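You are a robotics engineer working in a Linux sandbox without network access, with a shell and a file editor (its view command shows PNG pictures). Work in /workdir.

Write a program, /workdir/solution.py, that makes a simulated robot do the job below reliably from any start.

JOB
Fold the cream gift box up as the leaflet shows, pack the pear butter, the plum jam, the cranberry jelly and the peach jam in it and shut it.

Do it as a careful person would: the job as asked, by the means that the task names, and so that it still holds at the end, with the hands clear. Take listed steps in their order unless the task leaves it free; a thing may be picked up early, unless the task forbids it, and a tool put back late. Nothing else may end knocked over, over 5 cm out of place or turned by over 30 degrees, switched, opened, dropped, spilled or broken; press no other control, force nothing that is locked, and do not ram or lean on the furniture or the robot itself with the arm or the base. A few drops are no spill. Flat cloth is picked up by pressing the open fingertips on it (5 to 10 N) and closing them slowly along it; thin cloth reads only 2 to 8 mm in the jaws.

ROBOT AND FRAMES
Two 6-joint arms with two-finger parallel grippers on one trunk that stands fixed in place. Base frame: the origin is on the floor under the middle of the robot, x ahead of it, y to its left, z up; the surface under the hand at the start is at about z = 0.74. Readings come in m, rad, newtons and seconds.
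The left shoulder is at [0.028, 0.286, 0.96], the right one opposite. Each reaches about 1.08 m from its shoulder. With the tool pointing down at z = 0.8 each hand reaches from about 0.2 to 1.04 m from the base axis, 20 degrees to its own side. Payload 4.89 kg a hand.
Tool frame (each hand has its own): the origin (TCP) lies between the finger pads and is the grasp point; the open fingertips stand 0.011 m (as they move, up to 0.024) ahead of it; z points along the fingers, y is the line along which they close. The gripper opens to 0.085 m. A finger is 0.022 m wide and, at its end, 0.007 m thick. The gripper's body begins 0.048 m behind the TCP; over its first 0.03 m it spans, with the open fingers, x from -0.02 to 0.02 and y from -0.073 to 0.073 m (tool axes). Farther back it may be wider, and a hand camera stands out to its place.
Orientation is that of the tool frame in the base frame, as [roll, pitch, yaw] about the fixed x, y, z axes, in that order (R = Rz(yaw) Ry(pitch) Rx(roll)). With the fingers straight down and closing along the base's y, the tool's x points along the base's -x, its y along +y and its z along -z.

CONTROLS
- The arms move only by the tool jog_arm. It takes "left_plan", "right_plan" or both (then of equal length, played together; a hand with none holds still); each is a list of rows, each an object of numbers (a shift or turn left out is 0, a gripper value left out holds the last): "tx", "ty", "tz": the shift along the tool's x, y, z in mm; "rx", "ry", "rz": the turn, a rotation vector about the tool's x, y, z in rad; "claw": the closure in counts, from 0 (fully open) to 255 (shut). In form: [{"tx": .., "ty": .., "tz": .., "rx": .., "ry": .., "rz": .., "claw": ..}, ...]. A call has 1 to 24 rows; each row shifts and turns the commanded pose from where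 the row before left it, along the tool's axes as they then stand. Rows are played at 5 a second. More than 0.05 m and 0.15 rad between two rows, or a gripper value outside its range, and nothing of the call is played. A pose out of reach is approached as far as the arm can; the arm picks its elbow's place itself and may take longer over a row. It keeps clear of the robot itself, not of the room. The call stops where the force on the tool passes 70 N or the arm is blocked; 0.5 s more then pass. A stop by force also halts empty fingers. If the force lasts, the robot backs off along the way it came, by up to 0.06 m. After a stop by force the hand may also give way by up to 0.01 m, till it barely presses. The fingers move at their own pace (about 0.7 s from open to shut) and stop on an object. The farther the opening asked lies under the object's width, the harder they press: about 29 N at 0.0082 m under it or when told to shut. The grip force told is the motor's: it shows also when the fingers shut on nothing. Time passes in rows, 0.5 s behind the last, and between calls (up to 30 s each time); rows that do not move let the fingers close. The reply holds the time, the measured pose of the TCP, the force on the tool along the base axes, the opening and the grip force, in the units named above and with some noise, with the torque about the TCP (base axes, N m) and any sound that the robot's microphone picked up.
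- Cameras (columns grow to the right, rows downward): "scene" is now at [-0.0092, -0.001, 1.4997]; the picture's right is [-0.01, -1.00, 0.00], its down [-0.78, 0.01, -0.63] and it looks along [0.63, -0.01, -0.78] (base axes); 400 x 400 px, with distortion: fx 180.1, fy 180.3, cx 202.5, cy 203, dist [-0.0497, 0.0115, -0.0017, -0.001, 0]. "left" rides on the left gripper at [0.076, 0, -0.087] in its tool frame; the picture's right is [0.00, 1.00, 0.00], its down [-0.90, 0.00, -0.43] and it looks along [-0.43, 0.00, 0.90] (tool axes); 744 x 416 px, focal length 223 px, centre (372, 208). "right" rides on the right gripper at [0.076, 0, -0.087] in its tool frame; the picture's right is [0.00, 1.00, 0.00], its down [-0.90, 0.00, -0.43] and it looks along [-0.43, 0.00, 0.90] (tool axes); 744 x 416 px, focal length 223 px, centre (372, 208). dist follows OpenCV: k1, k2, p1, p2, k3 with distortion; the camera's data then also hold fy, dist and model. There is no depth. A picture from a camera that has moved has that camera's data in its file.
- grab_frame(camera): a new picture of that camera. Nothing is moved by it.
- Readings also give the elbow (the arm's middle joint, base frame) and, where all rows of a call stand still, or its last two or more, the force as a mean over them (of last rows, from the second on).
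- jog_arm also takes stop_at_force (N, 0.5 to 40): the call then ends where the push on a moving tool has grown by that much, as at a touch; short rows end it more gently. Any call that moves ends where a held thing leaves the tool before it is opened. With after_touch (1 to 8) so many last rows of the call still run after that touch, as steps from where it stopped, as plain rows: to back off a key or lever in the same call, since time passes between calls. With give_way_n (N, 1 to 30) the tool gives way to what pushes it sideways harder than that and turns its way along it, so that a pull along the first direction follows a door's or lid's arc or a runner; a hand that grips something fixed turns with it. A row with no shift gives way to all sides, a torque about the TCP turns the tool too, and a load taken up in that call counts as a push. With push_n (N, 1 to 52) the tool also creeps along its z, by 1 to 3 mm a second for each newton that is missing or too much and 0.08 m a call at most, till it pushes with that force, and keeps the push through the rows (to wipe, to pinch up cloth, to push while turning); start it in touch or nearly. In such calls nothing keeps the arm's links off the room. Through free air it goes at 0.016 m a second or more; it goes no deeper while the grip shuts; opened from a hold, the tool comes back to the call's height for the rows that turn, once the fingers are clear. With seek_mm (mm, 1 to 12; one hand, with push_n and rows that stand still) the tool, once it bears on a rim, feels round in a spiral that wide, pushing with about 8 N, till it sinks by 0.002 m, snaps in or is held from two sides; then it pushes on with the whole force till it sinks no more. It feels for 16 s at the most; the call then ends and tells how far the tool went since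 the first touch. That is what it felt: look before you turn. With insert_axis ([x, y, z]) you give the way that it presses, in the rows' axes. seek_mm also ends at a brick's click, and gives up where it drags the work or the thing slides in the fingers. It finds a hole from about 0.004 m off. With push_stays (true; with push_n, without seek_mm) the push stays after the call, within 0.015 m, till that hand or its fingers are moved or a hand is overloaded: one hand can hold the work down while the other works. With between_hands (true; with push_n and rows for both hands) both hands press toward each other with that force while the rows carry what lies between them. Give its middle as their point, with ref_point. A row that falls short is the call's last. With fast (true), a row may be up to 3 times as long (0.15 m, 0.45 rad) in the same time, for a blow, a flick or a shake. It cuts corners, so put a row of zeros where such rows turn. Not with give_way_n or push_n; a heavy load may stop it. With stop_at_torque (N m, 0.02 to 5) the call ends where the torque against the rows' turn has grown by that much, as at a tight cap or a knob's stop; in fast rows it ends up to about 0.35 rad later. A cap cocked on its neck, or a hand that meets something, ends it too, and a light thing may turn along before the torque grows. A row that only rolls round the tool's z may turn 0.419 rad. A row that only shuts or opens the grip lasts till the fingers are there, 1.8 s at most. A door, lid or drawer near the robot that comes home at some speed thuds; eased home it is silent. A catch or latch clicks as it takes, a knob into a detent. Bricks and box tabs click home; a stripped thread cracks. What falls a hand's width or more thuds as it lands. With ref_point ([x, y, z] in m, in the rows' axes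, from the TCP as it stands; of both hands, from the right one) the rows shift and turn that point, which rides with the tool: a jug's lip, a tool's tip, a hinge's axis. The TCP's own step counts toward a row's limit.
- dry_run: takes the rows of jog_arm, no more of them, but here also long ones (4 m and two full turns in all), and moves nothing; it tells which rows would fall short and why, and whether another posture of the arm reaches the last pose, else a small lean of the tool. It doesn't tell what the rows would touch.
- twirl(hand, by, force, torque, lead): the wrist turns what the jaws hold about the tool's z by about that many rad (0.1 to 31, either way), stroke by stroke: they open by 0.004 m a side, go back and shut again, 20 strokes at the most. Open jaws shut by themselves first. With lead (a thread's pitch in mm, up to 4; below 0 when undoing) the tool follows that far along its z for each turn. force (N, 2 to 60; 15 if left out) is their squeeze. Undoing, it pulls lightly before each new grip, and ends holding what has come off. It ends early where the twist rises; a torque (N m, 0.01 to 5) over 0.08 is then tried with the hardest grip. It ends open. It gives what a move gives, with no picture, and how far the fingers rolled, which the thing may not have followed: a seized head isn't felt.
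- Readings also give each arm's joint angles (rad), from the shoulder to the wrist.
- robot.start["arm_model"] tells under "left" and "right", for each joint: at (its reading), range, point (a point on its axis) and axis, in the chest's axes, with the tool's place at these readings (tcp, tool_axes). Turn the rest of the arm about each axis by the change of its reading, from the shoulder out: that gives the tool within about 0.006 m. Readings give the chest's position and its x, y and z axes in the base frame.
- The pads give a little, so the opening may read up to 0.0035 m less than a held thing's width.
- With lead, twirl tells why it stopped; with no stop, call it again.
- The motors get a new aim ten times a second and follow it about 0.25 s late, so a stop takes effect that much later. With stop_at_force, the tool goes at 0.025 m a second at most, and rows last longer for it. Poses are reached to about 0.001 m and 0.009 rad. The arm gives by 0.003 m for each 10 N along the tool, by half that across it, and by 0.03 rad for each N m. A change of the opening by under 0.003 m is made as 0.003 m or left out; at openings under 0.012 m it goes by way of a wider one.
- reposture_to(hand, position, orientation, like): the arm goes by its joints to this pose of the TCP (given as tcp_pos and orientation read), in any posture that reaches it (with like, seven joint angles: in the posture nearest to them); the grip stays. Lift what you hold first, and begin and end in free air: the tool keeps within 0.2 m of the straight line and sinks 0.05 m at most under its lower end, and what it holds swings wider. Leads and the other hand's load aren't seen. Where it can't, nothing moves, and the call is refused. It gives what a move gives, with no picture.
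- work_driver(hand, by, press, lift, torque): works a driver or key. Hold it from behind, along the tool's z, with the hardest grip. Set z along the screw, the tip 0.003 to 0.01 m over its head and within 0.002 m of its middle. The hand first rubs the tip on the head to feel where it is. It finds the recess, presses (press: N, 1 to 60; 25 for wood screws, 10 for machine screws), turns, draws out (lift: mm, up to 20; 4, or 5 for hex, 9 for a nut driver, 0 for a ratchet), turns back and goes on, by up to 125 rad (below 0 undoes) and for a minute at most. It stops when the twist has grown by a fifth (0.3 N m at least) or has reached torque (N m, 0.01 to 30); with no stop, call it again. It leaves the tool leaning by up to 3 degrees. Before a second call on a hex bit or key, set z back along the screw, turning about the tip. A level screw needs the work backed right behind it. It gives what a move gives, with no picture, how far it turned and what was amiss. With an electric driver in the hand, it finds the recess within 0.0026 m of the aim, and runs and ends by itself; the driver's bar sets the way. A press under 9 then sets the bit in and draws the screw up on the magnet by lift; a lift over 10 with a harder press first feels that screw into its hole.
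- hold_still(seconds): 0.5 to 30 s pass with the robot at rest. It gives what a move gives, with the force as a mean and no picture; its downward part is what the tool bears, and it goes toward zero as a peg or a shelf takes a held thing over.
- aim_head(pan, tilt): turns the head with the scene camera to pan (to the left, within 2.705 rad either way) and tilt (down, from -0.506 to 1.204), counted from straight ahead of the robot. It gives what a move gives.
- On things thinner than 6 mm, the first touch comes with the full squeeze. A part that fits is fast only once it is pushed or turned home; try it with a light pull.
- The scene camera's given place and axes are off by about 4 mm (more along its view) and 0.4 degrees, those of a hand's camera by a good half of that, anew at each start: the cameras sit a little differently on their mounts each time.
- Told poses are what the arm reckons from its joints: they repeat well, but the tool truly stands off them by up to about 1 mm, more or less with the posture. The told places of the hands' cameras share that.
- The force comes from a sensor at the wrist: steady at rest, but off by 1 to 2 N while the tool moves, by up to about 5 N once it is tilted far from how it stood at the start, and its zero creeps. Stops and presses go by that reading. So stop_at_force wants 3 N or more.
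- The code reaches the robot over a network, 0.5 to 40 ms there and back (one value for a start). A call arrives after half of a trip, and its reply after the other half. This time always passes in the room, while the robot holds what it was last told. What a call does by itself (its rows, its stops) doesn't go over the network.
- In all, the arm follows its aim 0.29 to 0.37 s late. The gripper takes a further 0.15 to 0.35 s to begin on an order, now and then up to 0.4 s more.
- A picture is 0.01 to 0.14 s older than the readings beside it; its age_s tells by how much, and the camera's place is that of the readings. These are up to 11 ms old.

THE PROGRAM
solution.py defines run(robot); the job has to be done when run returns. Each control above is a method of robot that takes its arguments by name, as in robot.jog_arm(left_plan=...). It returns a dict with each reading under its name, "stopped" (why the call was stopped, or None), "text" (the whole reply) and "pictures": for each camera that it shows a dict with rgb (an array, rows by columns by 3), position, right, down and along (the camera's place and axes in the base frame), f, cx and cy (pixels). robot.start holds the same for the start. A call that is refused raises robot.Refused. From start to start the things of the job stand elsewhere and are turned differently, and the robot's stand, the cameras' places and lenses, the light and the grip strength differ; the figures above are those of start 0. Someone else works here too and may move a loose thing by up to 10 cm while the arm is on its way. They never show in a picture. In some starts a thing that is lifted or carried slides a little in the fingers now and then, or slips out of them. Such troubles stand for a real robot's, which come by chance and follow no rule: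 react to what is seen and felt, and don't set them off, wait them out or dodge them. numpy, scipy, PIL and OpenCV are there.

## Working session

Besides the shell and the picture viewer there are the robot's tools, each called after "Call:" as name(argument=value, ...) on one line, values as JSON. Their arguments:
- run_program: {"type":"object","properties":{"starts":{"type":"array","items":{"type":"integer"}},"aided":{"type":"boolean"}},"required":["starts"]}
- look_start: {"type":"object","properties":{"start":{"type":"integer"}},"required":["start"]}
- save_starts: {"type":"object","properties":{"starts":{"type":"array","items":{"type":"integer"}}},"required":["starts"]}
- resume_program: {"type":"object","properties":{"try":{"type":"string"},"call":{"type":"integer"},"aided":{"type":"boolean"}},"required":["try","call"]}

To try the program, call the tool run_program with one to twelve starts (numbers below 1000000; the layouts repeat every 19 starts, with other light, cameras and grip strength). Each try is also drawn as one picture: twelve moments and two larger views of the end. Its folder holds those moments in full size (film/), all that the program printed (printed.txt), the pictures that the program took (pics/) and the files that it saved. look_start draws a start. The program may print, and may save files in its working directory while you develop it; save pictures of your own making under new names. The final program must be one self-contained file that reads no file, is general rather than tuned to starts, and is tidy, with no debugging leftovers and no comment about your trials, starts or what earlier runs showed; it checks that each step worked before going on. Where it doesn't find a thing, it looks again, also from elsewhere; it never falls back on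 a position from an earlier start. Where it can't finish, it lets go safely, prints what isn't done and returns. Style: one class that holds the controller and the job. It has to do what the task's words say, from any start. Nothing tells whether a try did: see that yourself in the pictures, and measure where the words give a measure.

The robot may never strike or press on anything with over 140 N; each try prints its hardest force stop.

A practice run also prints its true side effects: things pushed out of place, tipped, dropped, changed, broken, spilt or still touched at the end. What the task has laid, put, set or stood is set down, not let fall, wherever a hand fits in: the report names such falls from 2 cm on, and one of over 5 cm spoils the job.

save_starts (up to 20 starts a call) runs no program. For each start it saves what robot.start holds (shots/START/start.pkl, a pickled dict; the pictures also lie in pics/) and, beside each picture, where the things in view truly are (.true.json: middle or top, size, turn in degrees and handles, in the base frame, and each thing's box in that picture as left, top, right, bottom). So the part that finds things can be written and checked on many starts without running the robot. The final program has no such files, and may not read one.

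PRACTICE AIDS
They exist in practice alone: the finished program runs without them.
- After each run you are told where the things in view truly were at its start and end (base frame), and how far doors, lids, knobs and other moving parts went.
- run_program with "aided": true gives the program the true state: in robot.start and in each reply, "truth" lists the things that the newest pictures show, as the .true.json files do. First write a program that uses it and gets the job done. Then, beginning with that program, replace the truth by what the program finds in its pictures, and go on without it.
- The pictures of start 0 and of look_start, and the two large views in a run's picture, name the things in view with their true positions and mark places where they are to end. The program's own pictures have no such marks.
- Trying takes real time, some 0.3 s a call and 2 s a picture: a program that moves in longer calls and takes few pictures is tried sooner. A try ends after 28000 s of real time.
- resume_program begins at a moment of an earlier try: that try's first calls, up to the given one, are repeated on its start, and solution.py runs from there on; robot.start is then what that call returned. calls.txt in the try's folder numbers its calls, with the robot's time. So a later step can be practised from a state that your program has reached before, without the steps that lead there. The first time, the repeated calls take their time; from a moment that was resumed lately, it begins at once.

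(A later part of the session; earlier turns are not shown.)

```bash
cd /workdir && cat src/d_job.py
```

```text
    # ------------------------------------------------------------------ looking round

    def survey(self, views):
        """Pictures of the table from these views, each with both hands."""
        pictures = []
        for u, v, w, lean, spin in views:
            poses = {side: [(np.array([u * side, v, w]), tool(0, lean, -spin * side), OPEN)] for side in SIDES}
            self.together(poses, SQUARE, hold=1)
            pictures += [self.photograph(side) for side in SIDES]
        return pictures

    def find_things(self):
        """Finds the flat blank, the table's edge and the jars, and with them how the cameras sit."""
        pictures = []
        for views in SURVEYS:
            pictures += self.survey(views)
            if self.match_blank(pictures) < 0.55:
                continue
            for side in SIDES:
                self.balance([picture for picture in pictures if picture["side"] == side])
            pictures = [self.prepare(picture["side"], picture) for picture in pictures]
            self.fit_card(pictures)
            sure = self.fit_card(pictures, reaches=(4, 3, 3), calibrate=True)
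            self.edge = self.find_edge(pictures)
            if sure > 0.8 and self.edge is not None and self.find_jars_on_table(pictures, list(JARS)):
                return
        raise RuntimeError("the blank, the table's edge or a jar was not found")

    def find_loose_jars(self):
        """Looks over the table again for the jars that are not packed yet."""
        pictures = []
        self.make_ready()
        for views in SURVEYS:
            pictures += self.survey(views)
            if self.find_jars_on_table(pictures, [name for name in JARS if name not in self.packed]):
                return
        raise RuntimeError("a jar was not found standing on the table")

    def make_ready(self, gap=None):
        self.together({side: [ready_pose(side, gap)] for side in SIDES}, hold=1)

    def look(self, creases=(), views=(look_pose,)):
        """Looks at the box from both sides and measures its place and these creases' angles."""
        pictures, expected = [], dict(self.card)
        self.make_ready()
        for view in views:
            self.together({side: [view(side)] for side in SIDES}, hold=1)
            pictures += [self.photograph(side) for side in SIDES]
        if self.read_card(pictures, creases) < 0.85:
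            self.make_ready()
            pictures += self.survey(SURVEYS[0][:1])
            self.card = expected
            self.search_card(pictures)
            self.read_card(pictures, creases)
            if self.read_card(pictures, creases) < 0.78:
                raise RuntimeError("the box was not found")
        self.make_ready(SHUT)
        return pictures

    def folded(self, goal):
        """Looks whether these creases stand at their angles, or above."""
        self.look(list(goal))
        return all(self.card[crease] >= angle for crease, angle in goal.items())

    # ------------------------------------------------------------------ handling the jars

    def room_for_hand(self, name, pose):
        """How far a hand in this pose stays from the other jars and from the standing card."""
        rim = placed(panel_frames(self.card), RIM, RIM_PANEL)
        lids = [(*(place + JAR_RADIUS * heading(angle)), TABLE_Z + height) for other, place in self.jars.items()
                if other != name for angle in range(0, 360, 30) for height in (18, JAR_HEIGHT)]
        obstacles = np.vstack([rim[rim[:, 2] > TABLE_Z + 10], *lids])
        balls = pose[0] + pose[1].apply(HAND_BALLS[:, :3])
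        return (np.linalg.norm(balls[:, None] - obstacles, axis=2) - HAND_BALLS[:, 3:]).min()

    def jar_pose(self, name, side, place):
        """The base-frame pose in which a hand holds a jar at this place, turned to where there is room."""
        poses = [(np.array([*place, TABLE_Z + GRIP_HEIGHT]), about("z", -90 + yaw * side) * JAR_GRIP, None)
                 for yaw in (0, 25, -25, 50, -50, 75, 95)]
        return max(poses, key=lambda pose: min(self.room_for_hand(name, pose), 10))

    def take_jar(self, name):
        """Grips a jar from above after a close look; returns the hand that holds it."""
        side = LEFT if self.jars[name][1] > 0 else RIGHT
        pose = self.jar_pose(name, side, self.jars[name])
        self.move({side: [backed(pose, 150, OPEN)]})
        for _ in range(4):
            self.move({side: [backed(pose, 48, OPEN)]}, hold=1)
            if not self.centre_jar(self.photograph(side), name):
                break
            moved = np.linalg.norm(self.jars[name] - pose[0][:2])
            pose = self.jar_pose(name, side, self.jars[name])
            if moved > 12:
                self.move({side: [backed(self.aim[side], 60), backed(pose, 108)]})
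                continue
            self.move({side: [backed(pose, 35, 62)]}, hold=2)
            if self.move({side: [pose]}, step=5, touch=7) and abs(self.grip(side, SHUT) - 2 * JAR_RADIUS) < 3:
                self.carrier = side
                return side
            self.grip(side, 62)
        raise RuntimeError(f"the {name} was not gripped")

    def carry(self, name, side, end):
        """Carries the held jar to above a pose: low over the table, unless another jar is near the way."""
        place, turn, _ = self.aim[side]
        line = np.linspace(place[:2], end[0][:2], 40)
        crowded = any(np.linalg.norm(line - other, axis=1).min() < 70
                      for key, other in self.jars.items() if key != name)
        height = TABLE_Z + GRIP_HEIGHT + (48 if crowded else 14)
        self.move({side: [(np.array([*line[0], height]), turn, None), (np.array([*line[-1], height]), end[1], None)]},
                  step=25)

    def set_down(self, side, pose):
        """Lowers the held jar till it stands, and lets go of it."""
        self.move({side: [shifted(pose, 14 * UP)]}, step=12, hold=1)
        self.move({side: [shifted(pose, -2 * UP)]}, step=1.5, touch=4)
        self.carrier = None
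        self.grip(side, 47)
        self.move({side: [shifted(self.aim[side], 45 * UP)]})

    def states_toward(self, goal):
        """The card on its way to another place, turning as it goes."""
        return [dict(self.card, **{key: self.card[key] + share * (goal[key] - self.card[key]) for key in goal})
                for share in np.linspace(0, 1, 12)]

    def places_in_the_way(self, places):
        """Which of these places the blank sweeps on its way to the edge, or the hands while folding."""
        taken = np.zeros(len(places), bool)
        goal = self.folding_place()
        for state in self.states_toward(goal):
            rim = placed(panel_frames(state), RIM[::2], RIM_PANEL[::2])[:, :2]
            taken |= np.linalg.norm(places[:, None] - rim, axis=2).min(axis=1) < 55
        offsets = places - (goal["x"], goal["y"])
        u, v = offsets @ heading(goal["yaw"]), offsets @ heading(goal["yaw"] + 90)
        return taken | (np.abs(u) < np.interp(v, [0, 40, 80], [360, 305, 275]))

    def jars_in_the_way(self):
        return [name for name in JARS if name in self.jars and self.places_in_the_way(self.jars[name][None])[0]]

    def park_jar(self, name):
        """Stands a jar on the nearest free place beside the work."""
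        places = np.array([(self.edge[0] + x, y) for x in range(70, 341, 15) for y in range(-520, 521, 15)])
        free = ~np.any([self.places_in_the_way(places + (0, shift)) for shift in (-15, 15)], axis=0)
        for other, place in self.jars.items():
            free &= (np.linalg.norm(places - place, axis=1) > 85) | (other == name)
        side = self.take_jar(name)
        place = min(places[free], key=lambda place: np.linalg.norm(place - self.jars[name]))
        pose = self.jar_pose(name, side, place)
        self.carry(name, side, pose)
        self.set_down(side, pose)
        self.jars[name] = place
        self.move({side: [backed(self.aim[side], 110)]})

    def clear_work_place(self):
        for name in self.jars_in_the_way():
            self.park_jar(name)

    def work_place_is_clear(self):
        self.find_things()
        return not self.jars_in_the_way()

    # ------------------------------------------------------------------ moving the card

    def folding_place(self):
        """Where the card lies with its front wall and a third of its floor over the table's edge.

        It lies a little askew, since folding the walls from the right turns it to the left.
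        """
        return {"x": self.edge[0] + 9, "y": 0.0, "yaw": -91.5 + self.edge[1]}

    def near_folding_place(self, x, y, yaw):
        goal = self.folding_place()
        return all(abs(self.card[key] - goal[key]) < limit for key, limit in (("x", x), ("y", y), ("yaw", yaw)))

    def drag(self, goal):
        """Slides the card to another place, with one hand pressing on each flat side panel."""
        turns = {side: about("z", 15 * side + (goal["yaw"] - self.card["yaw"]) / 2) * tool(0, -25) for side in SIDES}
        self.together({side: [tip((140 * side, 25, w), turns[side], SHUT) for w in (110, 25)] for side in SIDES})
        poses = {side: self.press(side, 140 * side, 25, turns[side], 15) for side in SIDES}
        self.move({side: [self.in_base(poses[side], state) for state in self.states_toward(goal)] for side in SIDES},
                  step=4, hold=1)
        self.card.update(goal)
        self.together({side: [shifted(poses[side], 40 * UP), shifted(poses[side], (40 * side, -30, 120))]
                       for side in SIDES})

    def slide(self, goal):
        """Slides the box to another place by its finished right wall."""
        pose = self.pinch_wall(RIGHT)
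        self.move({RIGHT: [self.in_base(shifted(pose, UP), state) for state in self.states_toward(goal)]}, step=10)
        self.card.update(goal)
        self.let_go(RIGHT)

    def drag_to_edge(self):
        """Brings the blank to the table's edge, where fingers can get under it; from afar, in two goes."""
        self.clear_work_place()
        goal = self.folding_place()
        if not self.near_folding_place(110, 35, 12):
            goal["x"] += 80
        self.drag(goal)

    def blank_is_at_edge(self):
        self.together({side: [look_pose(side)] for side in SIDES}, hold=1)
        pictures = [self.photograph(side) for side in SIDES]
        self.match_blank(pictures)
        if self.read_card(pictures) < 0.8:
            self.find_things()
        return self.near_folding_place(4, 12, 1.5) and not self.jars_in_the_way()

    def keep_at_edge(self):
        """Brings the half-folded box back to the table's edge if it has left it."""
        for _ in range(3):
            if self.near_folding_place(9, 50, 5):
                return
            (self.slide if self.card["right outer wall"] > 80 else self.drag)(self.folding_place())
            self.look()
        raise RuntimeError("the box does not stay at the table's edge")

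    def slide_onto_table(self):
        self.slide({"x": max(700, self.edge[0] + 130)})

    def box_is_on_table(self):
        self.look()
        return self.card["x"] > self.edge[0] + 100

    # ------------------------------------------------------------------ folding the box

    def raise_back_wall(self):
        """Creases the back wall once, so that it and the lid stay off the table."""
        lifter, holder = tool(58), tool(-30)
        self.make_ready(SHUT)
        self.keep_at_edge()
        # Pressing the overhanging front wall down tips the lid up, so that a finger gets under it.
        self.together({LEFT: [tip((0, -85, 60), tool(-15)), tip((0, -85, 12), tool(-15))],
                       RIGHT: [tip((190, 243, 80), lifter), tip((115, 243, 22), lifter)]})
        self.go(LEFT, tip((0, -85, -10), tool(-15)), step=4, hold=1)
        self.go(RIGHT, tip((115, 238, 16), lifter), tip((66, 238, 16), lifter))
        self.go(LEFT, tip((0, -85, 40), tool(-15)), step=10)
        self.go(LEFT, tip((-55, -5, 40), holder))
        self.press(LEFT, -55, -5, holder)
        self.go(RIGHT, *map(back_wall_pose, range(15, 91, 5)), hold=15)
        self.go(RIGHT, *map(back_wall_pose, range(80, 19, -10)), shifted(back_wall_pose(20), (130, 0, 40)))
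        self.go(LEFT, tip((-75, 0, 60), holder))
        self.card["back"] = 30.0

    def fold_back_wall(self):
        """Folds the back wall well past upright, since card springs back; the holding hand is out of its way."""
        holder, first = tool(-30), min(int(self.card["back"]) - 10, 70)
        self.keep_at_edge()
        self.go(LEFT, tip((-185, 25, 50), holder, SHUT))
        self.press(LEFT, -185, 30, holder)
        self.go(RIGHT, shifted(back_wall_pose(first), (130, 0, 60), SHUT), shifted(back_wall_pose(first), (55, 0, 8)))
        self.go(RIGHT, *map(back_wall_pose, range(first, 136, 5)))
        self.go(RIGHT, *map(back_wall_pose, (140, 145, 150, 155)), step=3)
        self.wait(30)
        self.go(RIGHT, *map(back_wall_pose, range(150, 69, -5)), tip((220, 130, 200), tool(30)))
        self.go(LEFT, tip((-185, 10, 90), holder))
        self.card.update({"back": 90.0, "left back ear": -13.0, "right back ear": -13.0})

    def fold_front_wall(self):
        holder, lifter = tool(-56), tool(20, -30)
        self.keep_at_edge()
        self.go(LEFT, tip((-150, 10, 70), holder), tip((-90, 20, 25), holder))
        self.press(LEFT, -70, 20, holder)
        self.go(RIGHT, tip((35, -150, 60), lifter), tip((35, -150, -25), lifter), front_wall_pose(-8))
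        self.go(RIGHT, *map(front_wall_pose, range(0, 131, 10)), step=6)
        self.go(RIGHT, *map(front_wall_pose, (137, 145, 150, 155)), step=4)
        self.wait(30)
        self.go(RIGHT, *map(front_wall_pose, range(140, 59, -20)), tip((60, -120, 90), lifter))
        self.go(LEFT, tip((-90, 20, 25), holder), tip((-150, 10, 80), holder))
        self.card.update({"front": 90.0, "left front ear": -12.0, "right front ear": -12.0})

    def hold_box(self, side):
        """Holds the box with this hand while the other one works on the other side."""
        if side == RIGHT:
            self.pinch_wall(RIGHT)
        else:
            self.go(LEFT, *(tip(point, FLOOR_HOLD, SHUT) for point in ((-70, 0, 110), (-45, 10, 60), (-45, 10, 20))))
            self.press(LEFT, -45, 10, FLOOR_HOLD)

    def release_box(self, side):
        if side == RIGHT:
            self.let_go(RIGHT)
        else:
            self.go(LEFT, tip((-45, 10, 60), FLOOR_HOLD), tip((-70, 0, 110), FLOOR_HOLD))

    def fold_ears(self, side):
        self.keep_at_edge()
        self.hold_box(-side)
        for end, ear in ((1, f"{HAND[side]} back ear"), (-1, f"{HAND[side]} front ear")):
            if self.card[ear] < EAR_FOLDED:
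                pose = partial(ear_pose, side, end)
                self.go(side, shifted(pose(-40), (70 * side, 0, 100), SHUT), shifted(pose(-40), (45 * side, 0, 38)),
                        pose(-40))
                self.go(side, *map(pose, [*range(-30, 154, 12), 154]), hold=15)
                self.go(side, *map(pose, (139, 119, 99, 79, 70)), shifted(pose(70), (60 * side, 0, 70)))
                self.card[ear] = 86.0
        self.release_box(-side)

    def crease_wall_top(self, side):
        """Folds the inner wall up once while the outer is held flat, so that it will bend there later."""
        holder, pose = tool(-12 * side, 0, 90 * side), partial(side_lift_pose, side, 160.5, 45)
        self.keep_at_edge()
        self.go(-side, tip((-100 * side, -30, 150), holder, SHUT), tip((124 * side, -25, 110), holder),
                tip((124 * side, -8, 20), holder))
        self.press(-side, 124 * side, -8, holder)
        self.go(side, shifted(pose(0), (50 * side, -12, 100), SHUT), shifted(pose(0), (50 * side, -12, 0)), pose(0))
        self.go(side, *map(pose, range(10, 111, 10)), hold=15)
        self.go(side, *map(pose, range(100, -1, -20)), shifted(pose(0), (60 * side, -8, 60)))
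        self.go(-side, tip((124 * side, -8, 30), holder), tip((124 * side, -25, 110), holder),
                tip((-70 * side, -20, 130), tool(0, -10)))
        self.card[f"{HAND[side]} wall top"] = 52.0
        self.clicks = 0

    def square_walls(self):
        """Pushes the back and front walls upright again, which folding the first ears has forced outward."""
        turn = about("z", 20) * tool(58)
        back = partial(behind_panel, (78, 56, 1), (0, 1, 0), 45, turn=turn)
        self.go(RIGHT, tip((230, -18, 130), tool(45), SHUT), tip((230, 110, 120), turn), tip((170, 115, 80), turn),
                back(55))
        self.go(RIGHT, back(70), back(92), step=4, hold=10)
        self.go(RIGHT, back(65), tip((170, 100, 80), turn), tip((230, 100, 120), turn))
        front = front_wall_pose(60)
        self.go(RIGHT, tip((200, -60, 120), front[1]), tip((60, -110, 90), front[1]), front)
        self.go(RIGHT, front_wall_pose(75), front_wall_pose(93), step=4, hold=10)
        self.go(RIGHT, front, tip((60, -110, 90), front[1]), tip((200, -80, 110), front[1]))

    def raise_side(self, side):
        """Creases the outer wall and brings the spread fingers to its inner half."""
        pose, start = partial(side_lift_pose, side, 95.5, 48), roll_pose(side, *ROLL[0])
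        self.go(side, shifted(pose(0), (130 * side, -20, 70), SHUT), shifted(pose(0), (90 * side, -15, 0)))
        self.go(side, *map(pose, range(0, 91, 10)), hold=15)
        self.go(side, *map(pose, (70, 50, 35)), shifted(start, (35 * side, 0, -10)))
        if side == RIGHT:
            self.square_walls()
        self.go(side, shifted(start, (25 * side, 0, 0), start[2]), hold=2)

    def roll_side(self, side, stages):
        """Rolls the inner wall down over the ears and squeezes it against the outer; returns whether it lies flat."""
        for stage in stages:
            self.go(side, roll_pose(side, *stage), step=5, turn=2.3, hold=1)
        return self.grip(side, SHUT, 5) < 9

    def seat_tabs(self, side):
        """Presses on a rolled wall till its tabs click; if they don't, squeezes its foot over the slots again."""
        top = tip((91 * side, 0, 60), tool())
        for _ in range(3):
            if self.clicks < 2:
                self.go(side, shifted(top, 40 * UP, SHUT), shifted(top, 10 * UP), hold=3)
                self.go(side, top, step=2, hold=2)
                self.go(side, shifted(top, 50 * UP))
            if self.clicks < 2:
                self.pinch_wall(side, depth=12)
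                self.let_go(side, distance=95)

    def lock_side(self, side):
        """Raises a side wall and rolls its inner half in till both tabs click into their slots."""
        self.keep_at_edge()
        self.hold_box(-side)
        if self.card[f"{HAND[side]} outer wall"] < 85:
            self.raise_side(side)
            for stages in (ROLL, ROLL[-4:], ROLL[-5:]):
                if self.roll_side(side, stages):
                    break
            self.let_go(side, distance=95)
        self.seat_tabs(side)
        self.release_box(-side)
        self.card.update({name: 90.0 for name in PANELS if name.startswith(HAND[side]) and "wing" not in name})

    def side_is_locked(self, side):
        return self.folded({f"{HAND[side]} outer wall": 85}) and self.clicks > 0

    # ------------------------------------------------------------------ packing and shutting

    def is_in_box(self, name):
        return np.all(np.abs(self.in_box(self.jars[name])) < (90, 55))

    def put_jar_in(self, name):
        """Takes a jar round to the side of the box, over its wall and down to its place."""
        side = self.take_jar(name)
        place = np.array([*JARS[name], GRIP_HEIGHT + 2.5]), JAR_GRIP, None
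        if self.is_in_box(name):
            self.move({side: [shifted(self.aim[side], 45 * UP)]}, step=12)
        else:
            u, v = self.in_box(self.jars[name])
            beside = side * max(240, abs(u))
            self.carry(name, side, (self.in_base(tip((beside, v, 0), tool()))[0], self.aim[side][1], None))
            self.carry(name, side, self.in_base(tip((beside, -50, 0), JAR_GRIP, ahead=0)))
            self.go(side, *(tip(point, JAR_GRIP, ahead=0) for point in ((beside, -50, 90), (175 * side, -50, 117))),
                    shifted(place, (0, -20, 75)), step=25)
        for du, dv in ((0, 0), (0, 6), (6, 6), (0, -6)):
            spot = shifted(place, np.sign(place[0]) * (du, dv, 0))
            self.go(side, shifted(spot, 45 * UP), step=25, hold=1)
            if self.go(side, shifted(spot, 24 * UP), step=2, touch=4):
                self.set_down(side, self.in_base(spot))
                self.go(side, shifted(spot, (0, -20, 95)))
                return
        raise RuntimeError(f"there is no room in the box for the {name}")

    def jar_is_packed(self, name):
        """Looks whether a jar stands in the box and leaves room for the rest; if it isn't seen there, finds it."""
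        if not self.find_jar_in_box(self.look()[:2], name):
            self.find_loose_jars()
        offsets = [np.abs(self.in_box(self.jars[name]) - place) for other, place in JARS.items()
                   if other != name and other not in self.packed]
        if self.is_in_box(name) and all(du > 50 or dv > 38 for du, dv in offsets):
            self.packed.append(name)
        return name in self.packed

    def crease_tuck(self):
        self.pinch_wall(RIGHT, -5, 32, tool(0, -25))
        first = max(0, int(self.card["tuck"]))
        start = tuck_grip_pose(0, first)
        self.go(LEFT, tip((-200, -50, 290), tool(), 67), backed(start, 70), start, hold=1)
        if self.grip(LEFT, SHUT) < 1:
            raise RuntimeError("the tuck flap is not between the fingers")
        self.go(LEFT, *[tuck_grip_pose(-35 * angle / 110, angle) for angle in range(110, first, -10)][::-1])
        self.wait(30)
        self.go(LEFT, *[tuck_grip_pose(np.interp(angle, [60, 110], [6, -35]), angle) for angle in range(100, 59, -10)],
                hold=1)
        self.let_go(LEFT, distance=60)
        self.go(LEFT, tip((-200, -70, 250), tool(0, -30)))
        self.let_go(RIGHT)
        self.card["tuck"] = 59.0

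    def fold_wings(self):
        """Turns both wings in and tips the lid till the side walls keep them so; the right hand holds on."""
        lid, first = self.card["lid"], {side: min(self.card[f"{HAND[side]} wing"], 90) for side in SIDES}
        grips = {side: wing_grip_pose(side, lid, first[side]) for side in SIDES}
        self.together({side: [tip((220 * side, -40, 220), tool(20 * side), 51), backed(grips[side], 80), grips[side]]
                       for side in SIDES}, hold=1)
        self.together({side: [shifted(grips[side], 0, SHUT)] for side in SIDES}, hold=2)
        if min(map(self.gap, SIDES)) < 1:
            raise RuntimeError("a wing is not between the fingers")
        self.together({side: [wing_grip_pose(side, 0, angle) for angle in np.linspace(first[side], 94, 8)[1:]]
                       for side in SIDES}, turn=5.7, hold=3)
        self.together({side: [wing_grip_pose(side, lid, np.interp(lid, [15, 35], [94, 91])) for lid in range(5, 41, 5)]
                       for side in SIDES}, turn=3.4, hold=3)
        self.let_go(LEFT, 18, 50)
        self.go(LEFT, tip((-180, -60, 200), tool(-10, -30)))
        self.card.update({"lid": 40.0, "left wing": 90.0, "right wing": 90.0})

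    def lead_tuck_in(self):
        """Lowers the lid with the left hand while the right one steers the tuck flap behind the front wall."""
        lid = lid_push_pose(self.card["lid"])
        self.go(LEFT, tip((-170, 30, 200), tool(), 78), shifted(lid, (0, 15, 80)), shifted(lid, (0, 10, 20)),
                shifted(lid, (0, 2, 2)))
        self.let_go(RIGHT, 18, 50)
        self.go(RIGHT, tip((130, -110, 140), tool(0, -55)), tuck_push_pose(-110, 150))
        self.go(LEFT, *map(lid_push_pose, np.linspace(self.card["lid"], 53, 4)[1:]), step=5)
        self.go(RIGHT, *[tuck_push_pose(*at) for at in ((-80, 138), (-76, 116), (-67, 100), (-55, 90), (-43, 86))],
                step=5, hold=1)
        self.together({LEFT: [lid_push_pose(angle) for angle in (56, 60, 65)],
                       RIGHT: [tuck_push_pose(*at) for at in ((-40, 86), (-40.5, 86), (-44, 86))]}, step=2, hold=1)
        self.go(RIGHT, tuck_push_pose(-62, 88), tuck_push_pose(-130, 120), step=10)
        if not self.go(LEFT, *map(lid_push_pose, (72, 80, 86)), step=2, touch=14):
            raise RuntimeError("the tuck flap did not go in behind the front wall")
        self.go(LEFT, shifted(lid_push_pose(86), 15 * UP), step=10)
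        self.card.update(lid=86.0, tuck=90.0)

    def lift_lid(self):
        """Opens the lid halfway again by its tuck flap, which has come down in front of the wall."""
        self.go(RIGHT, tip((190, -72, 130), tool(60), SHUT), tip((130, -72, 50), tool(60)))
        self.go(RIGHT, *(tip((68, v, w), tool(60)) for v, w in ((-72, 50), (-72, 80), (-50, 122))), step=4, touch=8)
        self.go(RIGHT, shifted(tip((68, -50, 122), tool(60)), (70, 0, 0)), ready_pose(RIGHT), step=15)
        self.card["lid"] = 52.0

    def shut_lid(self):
        if self.card["lid"] >= TUCK_ENTERED and self.card["tuck"] < 65:
            self.lift_lid()
        if self.card["lid"] < 30:
            self.fold_wings()
        if self.card["lid"] < TUCK_ENTERED:
            self.lead_tuck_in()
        above = shifted(lid_push_pose(min(self.card["lid"], 86), 92), 20 * UP)
        self.go(LEFT, above, shifted(above, -18 * UP), step=10)
        self.go(LEFT, lid_push_pose(92, 92), step=1.5, touch=8)
        self.wait(10)
        self.go(LEFT, shifted(lid_push_pose(90, 92), 70 * UP), step=10)
        self.card["lid"] = 90.0

    def lid_is_shut(self):
        """Looks whether the lid lies flat and none of its flaps sticks out."""
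        creases = ["lid", "tuck", "left wing", "right wing"] if self.card["lid"] < TUCK_ENTERED else []
        pictures = self.look(creases, (look_pose, low_look_pose))
        if self.card["lid"] < TUCK_ENTERED:
            return False
        strays = self.stray_flaps(pictures[:2])
        self.card.update(lid=self.lid_angle(pictures), tuck=50.0 if "tuck" in strays else 90.0)
        return self.card["lid"] > 86 and not strays

    # ------------------------------------------------------------------ the job

    def withdraw(self, side):
        """Sets down what a hand carries, lets go and draws the hand back and up."""
        self.aim[side] = pose = self.measured(side)
        height = pose[0][2] - TABLE_Z
        if side == self.carrier:
            self.carrier = None
            self.move({side: [shifted(pose, (GRIP_HEIGHT - 3 - height) * UP)]}, step=3, touch=5)
        if height < 190 or self.gap(side) < 30:
            self.let_go(side, min(self.gap(side) + 12, OPEN), 100)
        self.move({side: [shifted(self.aim[side], max(0, TABLE_Z + 250 - self.aim[side][0][2]) * UP)]})

    def attempt(self, action):
        """Does something and returns its result; on trouble, frees both hands and returns None."""
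        try:
            return action()
        except (RuntimeError, self.robot.Refused) as trouble:
            print(f"Trouble: {trouble}.")
        for side in SIDES:
            try:
                self.withdraw(side)
            except (RuntimeError, self.robot.Refused) as trouble:
                print(f"The {HAND[side]} hand could not be drawn back: {trouble}.")

    def plan(self):
        """The job's steps in their order: what each is, how it is done and how it is checked."""
        yield "clear the jars off the work place", self.clear_work_place, self.work_place_is_clear
        yield "lay the blank at the table's edge", self.drag_to_edge, self.blank_is_at_edge
        yield "raise the back wall", self.raise_back_wall, partial(self.folded, {"back": 20})
        yield "fold the back wall", self.fold_back_wall, partial(self.folded, {"back": 83})
        yield "fold the front wall", self.fold_front_wall, partial(self.folded, {"front": 81})
        for side, hand in HAND.items():
            ears = {f"{hand} back ear": EAR_FOLDED, f"{hand} front ear": EAR_FOLDED}
            yield f"fold the {hand} ears", partial(self.fold_ears, side), partial(self.folded, ears)
            yield (f"crease the {hand} wall's top", partial(self.crease_wall_top, side),
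                   partial(self.folded, {f"{hand} wall top": 35}))
            yield f"lock the {hand} wall", partial(self.lock_side, side), partial(self.side_is_locked, side)
        yield "slide the box back from the edge", self.slide_onto_table, self.box_is_on_table
        for name in JARS:
            yield f"pack the {name}", partial(self.put_jar_in, name), partial(self.jar_is_packed, name)
        yield "fold the tuck flap", self.crease_tuck, partial(self.folded, {"tuck": 45})
        yield "shut the lid", self.shut_lid, self.lid_is_shut

    def achieve(self, action, check):
        """Does a step till its check passes; gives up after some tries, or where the check can't be made."""
        for _ in range(TRIES):
            self.attempt(action)
            done = self.attempt(check)
            if done or done is None:
                return bool(done)
        return False

    def run(self):
        steps = list(self.plan())
        for index, (_, action, check) in enumerate(steps):
            if not self.achieve(action, check):
                print(f"Not done: {'; '.join(step[0] for step in steps[index:])}.")
                return
        print("The box is folded, packed and shut.")


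def run(robot):
    GiftBoxJob(robot).run()
```

```bash
cd /workdir && cat runs/064_start317/solution.py | head -30; cat runs/064_start317/printed.txt | head -30; cat src/b_motion.py
```

```text
def run(robot):
    r = robot.start
    print(r['left_tcp_pos'], r['left_force'], r['left_finger_gap'])
    robot.grab_frame(camera='right'); robot.grab_frame(camera='left')
[0.6513, 0.3201, 0.7938] [-0.6, 0.2, 1.1] 0.0375


class GiftBoxJob:
    """Moves the hands, keeps what the cameras have shown of the card and the jars, and does the job."""

    def __init__(self, robot):
        self.robot = robot
        self.reading = robot.start
        self.aim = {side: self.measured(side) for side in SIDES}
        self.clicks = 0
        self.carrier = None
        self.mount = {side: np.zeros(6) for side in SIDES}
        self.gain = {side: np.ones(3) for side in SIDES}
        self.card = dict.fromkeys(["x", "y", "yaw", *PANELS], 0.0)
        self.edge = None
        self.jars = {}
        self.packed = []

    # ------------------------------------------------------------------ moving the hands

    def measured(self, side):
        hand = HAND[side]
        turn = Rotation.from_euler("xyz", self.reading[f"{hand}_orientation"])
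        return 1000 * np.array(self.reading[f"{hand}_tcp_pos"]), turn, None

    def gap(self, side):
        return 1000 * self.reading[f"{HAND[side]}_finger_gap"]

    def force(self, side):
        """The force on a hand, along the box's axes."""
        return about("z", -self.card["yaw"]).apply(self.reading[f"{HAND[side]}_force"])

    def note(self, reply):
        self.reading = reply
        self.clicks += sum(line.count("click") for line in re.findall("heard:.*", reply["text"]))

    def wait(self, seconds):
        self.note(self.robot.hold_still(seconds=seconds))

    def in_base(self, pose, frame=None):
        """A pose of the box's frame, or of another frame on the table, in the base frame."""
        frame = frame or self.card
        turn = about("z", frame["yaw"])
        return turn.apply(pose[0]) + (frame["x"], frame["y"], TABLE_Z), turn * pose[1], pose[2]

    def in_box(self, place):
        """The u and v of a place on the table."""
        return about("z", -self.card["yaw"]).apply((place[0] - self.card["x"], place[1] - self.card["y"], 0))[:2]

    def steps(self, paths, step, turn):
        """Cuts the hands' paths into equally many poses, at most so many mm and degrees apart."""
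        tracks = {side: [self.aim[side]] for side in paths}
        for index in range(max(map(len, paths.values()))):
            legs = {}
            for side, path in paths.items():
                start, end = tracks[side][-1], path[min(index, len(path) - 1)]
                legs[side] = start, end[0] - start[0], (start[1].inv() * end[1]).as_rotvec(), end[2]
            count = 1 + int(max(max(np.linalg.norm(shift) / step, np.degrees(np.linalg.norm(spin)) / turn)
                                for _, shift, spin, _ in legs.values()) - 1e-6)
            for side, (start, shift, spin, gap) in legs.items():
                tracks[side] += [(start[0] + share * shift, start[1] * Rotation.from_rotvec(share * spin), gap)
                                 for share in np.arange(1, count + 1) / count]
        return {side: track[1:] for side, track in tracks.items()}

    @staticmethod
    def row(start, end):
        values = [*start[1].inv().apply(end[0] - start[0]), *(start[1].inv() * end[1]).as_rotvec()]
        row = dict(zip(("tx", "ty", "tz", "rx", "ry", "rz"), map(float, values)))
        return row if end[2] is None else dict(row, claw=claw_counts(end[2]))

    def move(self, paths, step=40.0, turn=7.5, hold=0, touch=None):
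        """Takes hands through base-frame poses. Returns False if the touch asked for ended it early."""
        tracks = self.steps(paths, step, turn)
        idle = {side: [self.aim[side]] for side in SIDES if side not in paths}
        for track in tracks.values():
            track += [(*track[-1][:2], None)] * hold
        while any(tracks.values()):
            stop = self.play({side: track[:24] for side, track in tracks.items()}, touch)
            if self.carrier and ("left the tool" in stop or self.gap(self.carrier) < 30):
                self.carrier = None
                raise RuntimeError("a jar slipped out of the fingers")
            if not stop:
                tracks = {side: track[24:] for side, track in tracks.items()}
            elif "left the tool" in stop:
                # Card that slides off the fingers also stops both hands: press again and go on.
                if idle:
                    self.move(idle)
                played = int(re.search(r"row (\d+)", stop).group(1))
                rest = {side: track[played - 1:] for side, track in tracks.items()}
                tracks = self.steps(rest, 1.01 * step, 1.01 * turn)
            elif "as was asked" in stop:
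                return False
            else:
                raise RuntimeError(f"a move was stopped: {stop}")
        if hold:
            self.correct_aims(paths)
        return True

    def play(self, tracks, touch):
        """Sends one call of rows; returns why it stopped, if it did."""
        plans = {f"{HAND[side]}_plan": list(map(self.row, [self.aim[side], *track], track))
                 for side, track in tracks.items()}
        self.note(self.robot.jog_arm(**plans, **({"stop_at_force": touch} if touch else {})))
        stop = self.reading["stopped"] or ("out of reach" if "out of reach" in self.reading["text"] else "")
        self.aim.update({side: self.measured(side) for side in SIDES} if stop else
                        {side: track[-1] for side, track in tracks.items()})
        return stop

    def correct_aims(self, sides):
        """Rows are relative, so errors add up: a free hand at rest is taken to be where it reads."""
        for side in sides:
            (aimed, aimed_turn, _), (place, turn, _) = self.aim[side], self.measured(side)
            if np.linalg.norm(self.force(side)) < 3.5:
                self.aim[side] = (place if np.linalg.norm(place - aimed) > 2.2 else aimed,
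                                  turn if (turn * aimed_turn.inv()).magnitude() > 0.012 else aimed_turn, None)

    def together(self, paths, frame=None, **options):
        return self.move({side: [self.in_base(pose, frame) for pose in path] for side, path in paths.items()},
                         **options)

    def go(self, side, *poses, **options):
        """Takes one hand through poses of the box's frame."""
        return self.together({side: poses}, **options)

    def grip(self, side, gap, hold=2):
        """Sets the fingers to a gap and returns the gap that they reach."""
        self.move({side: [shifted(self.aim[side], 0, gap)]}, hold=hold)
        return self.gap(side)

    def press(self, side, u, v, turn, force=23):
        """Holds the card down on the table with the fingertips; returns where they are aimed."""
        point = np.array([u, v, 0.5 + standoff(turn, UP)])
        self.go(side, tip(point + 5 * UP, turn), hold=1)
        rest = self.force(side)
        for _ in range(6):
            pose = tip(point, turn)
            self.go(side, pose, step=2, hold=1)
            felt = self.force(side) - rest
            if felt[2] > force - 3 and np.hypot(*felt[:2]) < 3:
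                break
            point += felt[0] / 8, felt[1] / 8, -min(3, (force + 1 - felt[2]) / 5)
        if felt[2] < force / 2:
            raise RuntimeError("the fingers found no card to hold down")
        return pose

    def pinch_wall(self, side, v=-18, depth=25, turn=tool()):
        """Takes hold of a finished side wall from above; returns the pose."""
        pose = tip((93 * side, v, depth), turn)
        self.go(side, backed(pose, 80, 34), pose)
        if not 4 < self.grip(side, SHUT, 5) < 10:
            raise RuntimeError(f"the {HAND[side]} wall is not between the fingers")
        return pose

    def let_go(self, side, gap=30, distance=80):
        """Opens the fingers to a gap and draws them straight back."""
        self.grip(side, gap, 4)
        self.move({side: [backed(self.aim[side], distance)]})
```

```bash
cd /workdir && cp runs/064_start317/solution.py solution.py
```

```text
(no output)
```

Call:
resume_program(try="063_start317", call=315)

```text
start 317: the program ran to its end; ended at 671 s after 2 calls; force stops 0; side effects: gift pear butter is still touched; picture: runs/065_start317/film.png
truly, at the start (base frame, m): cream gift box middle [0.661, 0.016, 0.741], turned -108.0 degrees; pear butter middle [0.568, 0.218, 0.758], turned -166.0 degrees; cream gift box inside top [0.665, 0.014, 0.742], turned -108.0 degrees; plum jam middle [0.88, 0.263, 0.758], turned 26.0 degrees; cranberry jelly middle [0.77, -0.308, 0.758], turned 20.0 degrees; peach jam middle [0.653, -0.27, 0.758], turned -36.0 degrees; cream gift box left front ear middle [0.615, 0.154, 0.741], turned to -0.0 degrees (shut 90.0, open 0.0); cream gift box right inner wall middle [0.603, -0.169, 0.741], turned to 0.0 degrees (shut 90.0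, open 0.0); cream gift box front wall middle [0.579, 0.042, 0.741], turned to 0.0 degrees (shut 90.0, open 0.0); cream gift box right wall top middle [0.613, -0.137, 0.741], turned to 0.0 degrees (shut 90.0, open 0.0); cream gift box left outer wall middle [0.7, 0.137, 0.741], turned to -0.0 degrees (shut 90.0, open 0.0); cream gift box left wall top middle [0.71, 0.168, 0.741], turned to 0.0 degrees (shut 90.0, open 0.0); cream gift box left inner wall middle [0.719, 0.2, 0.741], turned to 0.0 degrees (shut 90.0, open 0.0); cream gift box right back ear middle [0.707, -0.123, 0.741], turned to 0.0 degrees (shut 90.0, open 0.0); cream gift box right outer wall middle [0.623, -0.106, 0.741], turned to -0.0 degrees (shut 90.0, open 0.0); cream gift box right lid wing middle [0.794, -0.143, 0.741], turned to 0.0 degrees (shut 90.0, open 0.0)
truly, at the end (base frame, m): cream gift box middle [0.73, -0.08, 0.741], turned -86.0 degrees; pear butter middle [0.71, 0.035, 0.821], turned -173.0 degrees; cream gift box inside top [0.734, -0.08, 0.742], turned -86.0 degrees; plum jam middle [0.86, 0.291, 0.758], turned 27.0 degrees; cranberry jelly middle [0.77, -0.308, 0.758], turned 20.0 degrees; peach jam middle [0.648, -0.295, 0.758], turned -36.0 degrees; cream gift box left wall top middle [0.724, 0.013, 0.803], turned to 88.8 degrees (shut 90.0, open 0.0); cream gift box left lid wing middle [0.78, 0.034, 0.859], turned to 0.0 degrees (shut 90.0, open 0.0); cream gift box left outer wall middle [0.724, 0.015, 0.772], turned to 89.6 degrees (shut 90.0, open 0.0); cream gift box left inner wall middle [0.724, 0.01, 0.773], turned to 90.5 degrees (shut 90.0, open 0.0); cream gift box left front ear middle [0.692, 0.011, 0.771], turned to 89.5 degrees (shut 90.0, open 0.0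); cream gift box lid middle [0.788, -0.076, 0.858], turned to -0.0 degrees (shut 90.0, open 0.0); cream gift box front wall middle [0.674, -0.084, 0.772], turned to 89.2 degrees (shut 90.0, open 0.0); cream gift box back wall middle [0.787, -0.076, 0.772], turned to 89.4 degrees (shut 90.0, open 0.0); cream gift box tuck flap middle [0.788, -0.076, 0.941], turned to 0.7 degrees (shut 90.0, open 0.0); cream gift box right wall top middle [0.737, -0.174, 0.803], turned to 88.7 degrees (shut 90.0, open 0.0)
truly, parts that move: cream gift box left front ear turns from 90 (shut) to 0 (open) degrees: -0 at the start, -0 to 89.5 on the way, 89.5 at the end; cream gift box right inner wall turns from 90 (shut) to 0 (open) degrees: 0 at the start, 0 to 0 on the way, 0 at the end; cream gift box front wall turns from 90 (shut) to 0 (open) degrees: 0 at the start, 0 to 89.2 on the way, 89.2 at the end; cream gift box right wall top turns from 90 (shut) to 0 (open) degrees: 0 at the start, 0 to 88.7 on the way, 88.7 at the end; cream gift box left outer wall turns from 90 (shut) to 0 (open) degrees: -0 at the start, -0 to 89.6 on the way, 89.6 at the end; cream gift box left wall top turns from 90 (shut) to 0 (open) degrees: 0 at the start, 0 to 88.8 on the way, 88.8 at the end; cream gift box left inner wall turns from 90 (shut) to 0 (open) degrees: 0 at the start, 0 to 90.5 on the way, 90.5 at the end; cream gift box right back ear turns from 90 (shut) to 0 (open) degrees: 0 at the start, 0 to 0 on the way, 0 at the end
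[0.7087, 0.035, 0.8568] [-0.6, -0.6, -0.4] 0.0375
```

```bash
cd /workdir && cat src/a_head.py | head -120; grep -n "JAR_GRIP\|GRIP_HEIGHT" src/a_poses.py src/c_vision.py
```

```text
"""Folds a flat mailer blank into a box, packs four jars in it and shuts it.

Lengths are in mm and angles in degrees. Most poses are given in the box's frame: u to the right,
v toward the lid, w up, from the middle of its floor. A side is +1 (right) or -1 (left).
"""
import re
from functools import partial

import cv2
import numpy as np
from scipy.optimize import least_squares
from scipy.spatial.transform import Rotation

RIGHT, LEFT = 1, -1
SIDES = (LEFT, RIGHT)
HAND = {RIGHT: "right", LEFT: "left"}
TABLE_Z = 740.0
JAR_RADIUS, JAR_HEIGHT = 19.0, 36.0
# A jar's outline from above: the turn from the camera's side, the height and whether it runs upright.
JAR_OUTLINE = np.array([(turn, JAR_HEIGHT, 0) for turn in range(0, 360, 10)]
                       + [(turn, 1, 0) for turn in range(-70, 71, 10)]
                       + [(turn, height, 1) for turn in (-82, 82) for height in range(4, 36, 4)], float)
# The jars in the order of packing, each with its place in the box.
JARS = {"pear butter": (-30, 28), "plum jam": (-30, -19), "cranberry jelly": (30, 28), "peach jam": (30, -19)}
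CARD_COLOUR = np.array([215.0, 210.0, 185.0])
# How far a hand camera may sit off its told place (mm) and axes (degrees).
MOUNT_SPREAD = np.array([2.5, 2.5, 2.5, 0.25, 0.25, 0.25])
# One half of the open hand as its own camera sees it, in focal lengths from the picture's middle.
HALF_HAND_IN_VIEW = [(0.26, 0.64), (0.4, 0.7), (0.44, 0.6), (0.31, 0.3), (0.33, 0.13), (0.47, 0.13),
                     (0.66, 0.37), (0.78, 0.43), (1.0, 0.44), (1.5, 0.96)]
# The hand as balls (x, y, z, radius in the tool's frame), and the corners of its shut fingertips.
HAND_BALLS = np.array([(0, k * y, z, r) for k in (-1, 1) for y, z, r in
                       ((35, 9, 10), (37, -12, 12), (53, -45, 20), (53, -70, 22))]
                      + [(0, 0, -80, 38), (0, 0, -135, 48), (81, 0, -97, 22)], float)
TIP_CORNERS = np.array([(x, k * y, z) for x in (-11, 11) for k in (-1, 1) for y, z in ((6.5, 0), (13, -7))])
OPEN, SHUT = 85.0, 0.0
EAR_FOLDED = 72
# The lid's angle from which its tuck flap reaches below the top of the front wall.
TUCK_ENTERED = 66
TRIES = 5
UP = np.array([0.0, 0.0, 1.0])
# The frame that the box has when it stands square to the robot, set on the floor's origin.
SQUARE = {"x": 0.0, "y": 0.0, "yaw": -90.0}


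def unit(vector):
    vector = np.asarray(vector, float)
    return vector / np.linalg.norm(vector, axis=-1, keepdims=True)


def about(axis, angle):
    return Rotation.from_euler(axis, angle, degrees=True)


def heading(angle):
    return np.array([np.cos(np.radians(angle)), np.sin(np.radians(angle))])


def mirrored(corners):
    return [(-u, v) for u, v in corners][::-1]


def symmetric(corners):
    return corners + mirrored(corners)


# ---------------------------------------------------------------------- the shape of the card

def blank_panels():
    """Each panel's parent, a point on its crease, the way out from that crease and its corners."""
    def strip(near, far, half):
        return [(near, -half), (far, -half), (far, half), (near, half)]

    ear = [(93, 57), (144.5, 57.5), (144.5, 100), (120, 114.5), (93, 117.5)]
    wing = [(88.5, 120), (104, 124), (119, 134), (133, 150), (142, 169), (142, 206), (88.5, 226)]
    panels = {
        "floor": (None, None, None, symmetric([(95.5, -56), (95.5, 56)])),
        "front": ("floor", (0, -56), (0, -1), symmetric([(93, -118), (93, -56)])),
        "back": ("floor", (0, 56), (0, 1), symmetric([(93, 56), (93, 118)])),
        "lid": ("back", (0, 118), (0, 1), symmetric([(88.5, 118), (88.5, 228)])),
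        "tuck": ("lid", (0, 228), (0, 1), symmetric([(84.5, 228), (84.5, 270), (80, 281), (70, 285.5)])),
    }
    for side, hand in HAND.items():
        for name, parent, u, corners in (
            ("front ear", "front", 93, [(a, -b) for a, b in ear][::-1]),
            ("back ear", "back", 93, ear),
            ("outer wall", "floor", 95.5, strip(95.5, 158, 55.5)),
            ("wall top", f"{hand} outer wall", 158, strip(158, 163, 54)),
            ("inner wall", f"{hand} wall top", 163, strip(163, 224, 53)),
            ("wing", "lid", 88.5, wing),
        ):
            corners = corners if side == RIGHT else mirrored(corners)
            panels[f"{hand} {name}"] = (parent, (u * side, 0), (side, 0), corners)
    return panels


PANELS = blank_panels()
CORNERS = [np.array(panel[3], float) for panel in PANELS.values()]


def rim_samples(spacing=5.0):
    """Points round the panels of the flat blank, with the rim's direction and the panel's number."""
    points, directions, owners = [], [], []
    for index, corners in enumerate(CORNERS):
        for start, end in zip(corners, np.roll(corners, -1, axis=0)):
            count = int(np.linalg.norm(end - start) / spacing)
            for share in (np.arange(count) + 0.5) / max(count, 1):
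                points.append([*(start + share * (end - start)), 0, 1])
                directions.append([*unit(end - start), 0, 0])
                owners.append(index)
    return np.array(points), np.array(directions), np.array(owners)


RIM, RIM_DIRECTION, RIM_PANEL = rim_samples()


def panel_frames(state):
    """Where each panel lies in the base frame, for the card's x, y, yaw and crease angles."""
    frames = {}
    for name, (parent, point, out, _) in PANELS.items():
src/a_poses.py:47:JAR_GRIP, GRIP_HEIGHT = tool(0, -23), 40.0
```

Call:
resume_program(try="063_start317", call=314)

```text
start 317: the program ran to its end; ended at 667 s after 2 calls; force stops 0; side effects: gift pear butter is still touched; picture: runs/066_start317/film.png
truly, at the start (base frame, m): cream gift box middle [0.661, 0.016, 0.741], turned -108.0 degrees; pear butter middle [0.568, 0.218, 0.758], turned -166.0 degrees; cream gift box inside top [0.665, 0.014, 0.742], turned -108.0 degrees; plum jam middle [0.88, 0.263, 0.758], turned 26.0 degrees; cranberry jelly middle [0.77, -0.308, 0.758], turned 20.0 degrees; peach jam middle [0.653, -0.27, 0.758], turned -36.0 degrees; cream gift box left front ear middle [0.615, 0.154, 0.741], turned to -0.0 degrees (shut 90.0, open 0.0); cream gift box right inner wall middle [0.603, -0.169, 0.741], turned to 0.0 degrees (shut 90.0, open 0.0); cream gift box front wall middle [0.579, 0.042, 0.741], turned to 0.0 degrees (shut 90.0, open 0.0); cream gift box right wall top middle [0.613, -0.137, 0.741], turned to 0.0 degrees (shut 90.0, open 0.0); cream gift box left outer wall middle [0.7, 0.137, 0.741], turned to -0.0 degrees (shut 90.0, open 0.0); cream gift box left wall top middle [0.71, 0.168, 0.741], turned to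 0.0 degrees (shut 90.0, open 0.0); cream gift box left inner wall middle [0.719, 0.2, 0.741], turned to 0.0 degrees (shut 90.0, open 0.0); cream gift box right back ear middle [0.707, -0.123, 0.741], turned to 0.0 degrees (shut 90.0, open 0.0); cream gift box right outer wall middle [0.623, -0.106, 0.741], turned to -0.0 degrees (shut 90.0, open 0.0); cream gift box right lid wing middle [0.794, -0.143, 0.741], turned to 0.0 degrees (shut 90.0, open 0.0)
truly, at the end (base frame, m): cream gift box middle [0.702, 0.005, 0.741], turned -90.0 degrees; pear butter middle [0.652, 0.32, 0.758], turned -173.0 degrees; cream gift box inside top [0.706, 0.005, 0.742], turned -90.0 degrees; plum jam middle [0.86, 0.291, 0.758], turned 27.0 degrees; cranberry jelly middle [0.77, -0.308, 0.758], turned 20.0 degrees; peach jam middle [0.648, -0.295, 0.758], turned -36.0 degrees; cream gift box right lid wing middle [0.76, -0.106, 0.859], turned to 0.0 degrees (shut 90.0, open 0.0); cream gift box right wall top middle [0.702, -0.089, 0.803], turned to 88.7 degrees (shut 90.0, open 0.0); cream gift box right outer wall middle [0.702, -0.091, 0.772], turned to 89.6 degrees (shut 90.0, open 0.0); cream gift box left outer wall middle [0.701, 0.101, 0.772], turned to 89.6 degrees (shut 90.0, open 0.0); cream gift box left wall top middle [0.701, 0.099, 0.803], turned to 88.8 degrees (shut 90.0, open 0.0); cream gift box left inner wall middle [0.701, 0.096, 0.773], turned to 90.5 degrees (shut 90.0, open 0.0); cream gift box left back ear middle [0.733, 0.099, 0.771], turned to 89.5 degrees (shut 90.0, open 0.0); cream gift box left lid wing middle [0.759, 0.116, 0.859], turned to 0.0 degrees (shut 90.0, open 0.0); cream gift box tuck flap middle [0.76, 0.005, 0.941], turned to 0.7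 degrees (shut 90.0, open 0.0); cream gift box lid middle [0.759, 0.005, 0.858], turned to -0.0 degrees (shut 90.0, open 0.0)
truly, parts that move: cream gift box left front ear turns from 90 (shut) to 0 (open) degrees: -0 at the start, -0 to 89.5 on the way, 89.5 at the end; cream gift box right inner wall turns from 90 (shut) to 0 (open) degrees: 0 at the start, 0 to 0 on the way, 0 at the end; cream gift box front wall turns from 90 (shut) to 0 (open) degrees: 0 at the start, 0 to 0 on the way, 0 at the end; cream gift box right wall top turns from 90 (shut) to 0 (open) degrees: 0 at the start, 0 to 88.7 on the way, 88.7 at the end; cream gift box left outer wall turns from 90 (shut) to 0 (open) degrees: -0 at the start, -0 to 89.6 on the way, 89.6 at the end; cream gift box left wall top turns from 90 (shut) to 0 (open) degrees: 0 at the start, 0 to 88.8 on the way, 88.8 at the end; cream gift box left inner wall turns from 90 (shut) to 0 (open) degrees: 0 at the start, 0 to 90.5 on the way, 90.5 at the end; cream gift box right back ear turns from 90 (shut) to 0 (open) degrees: 0 at the start, 0 to 0 on the way, 0 at the end
[0.6513, 0.3201, 0.7938] [-0.6, 0.2, 1.1] 0.0375
```

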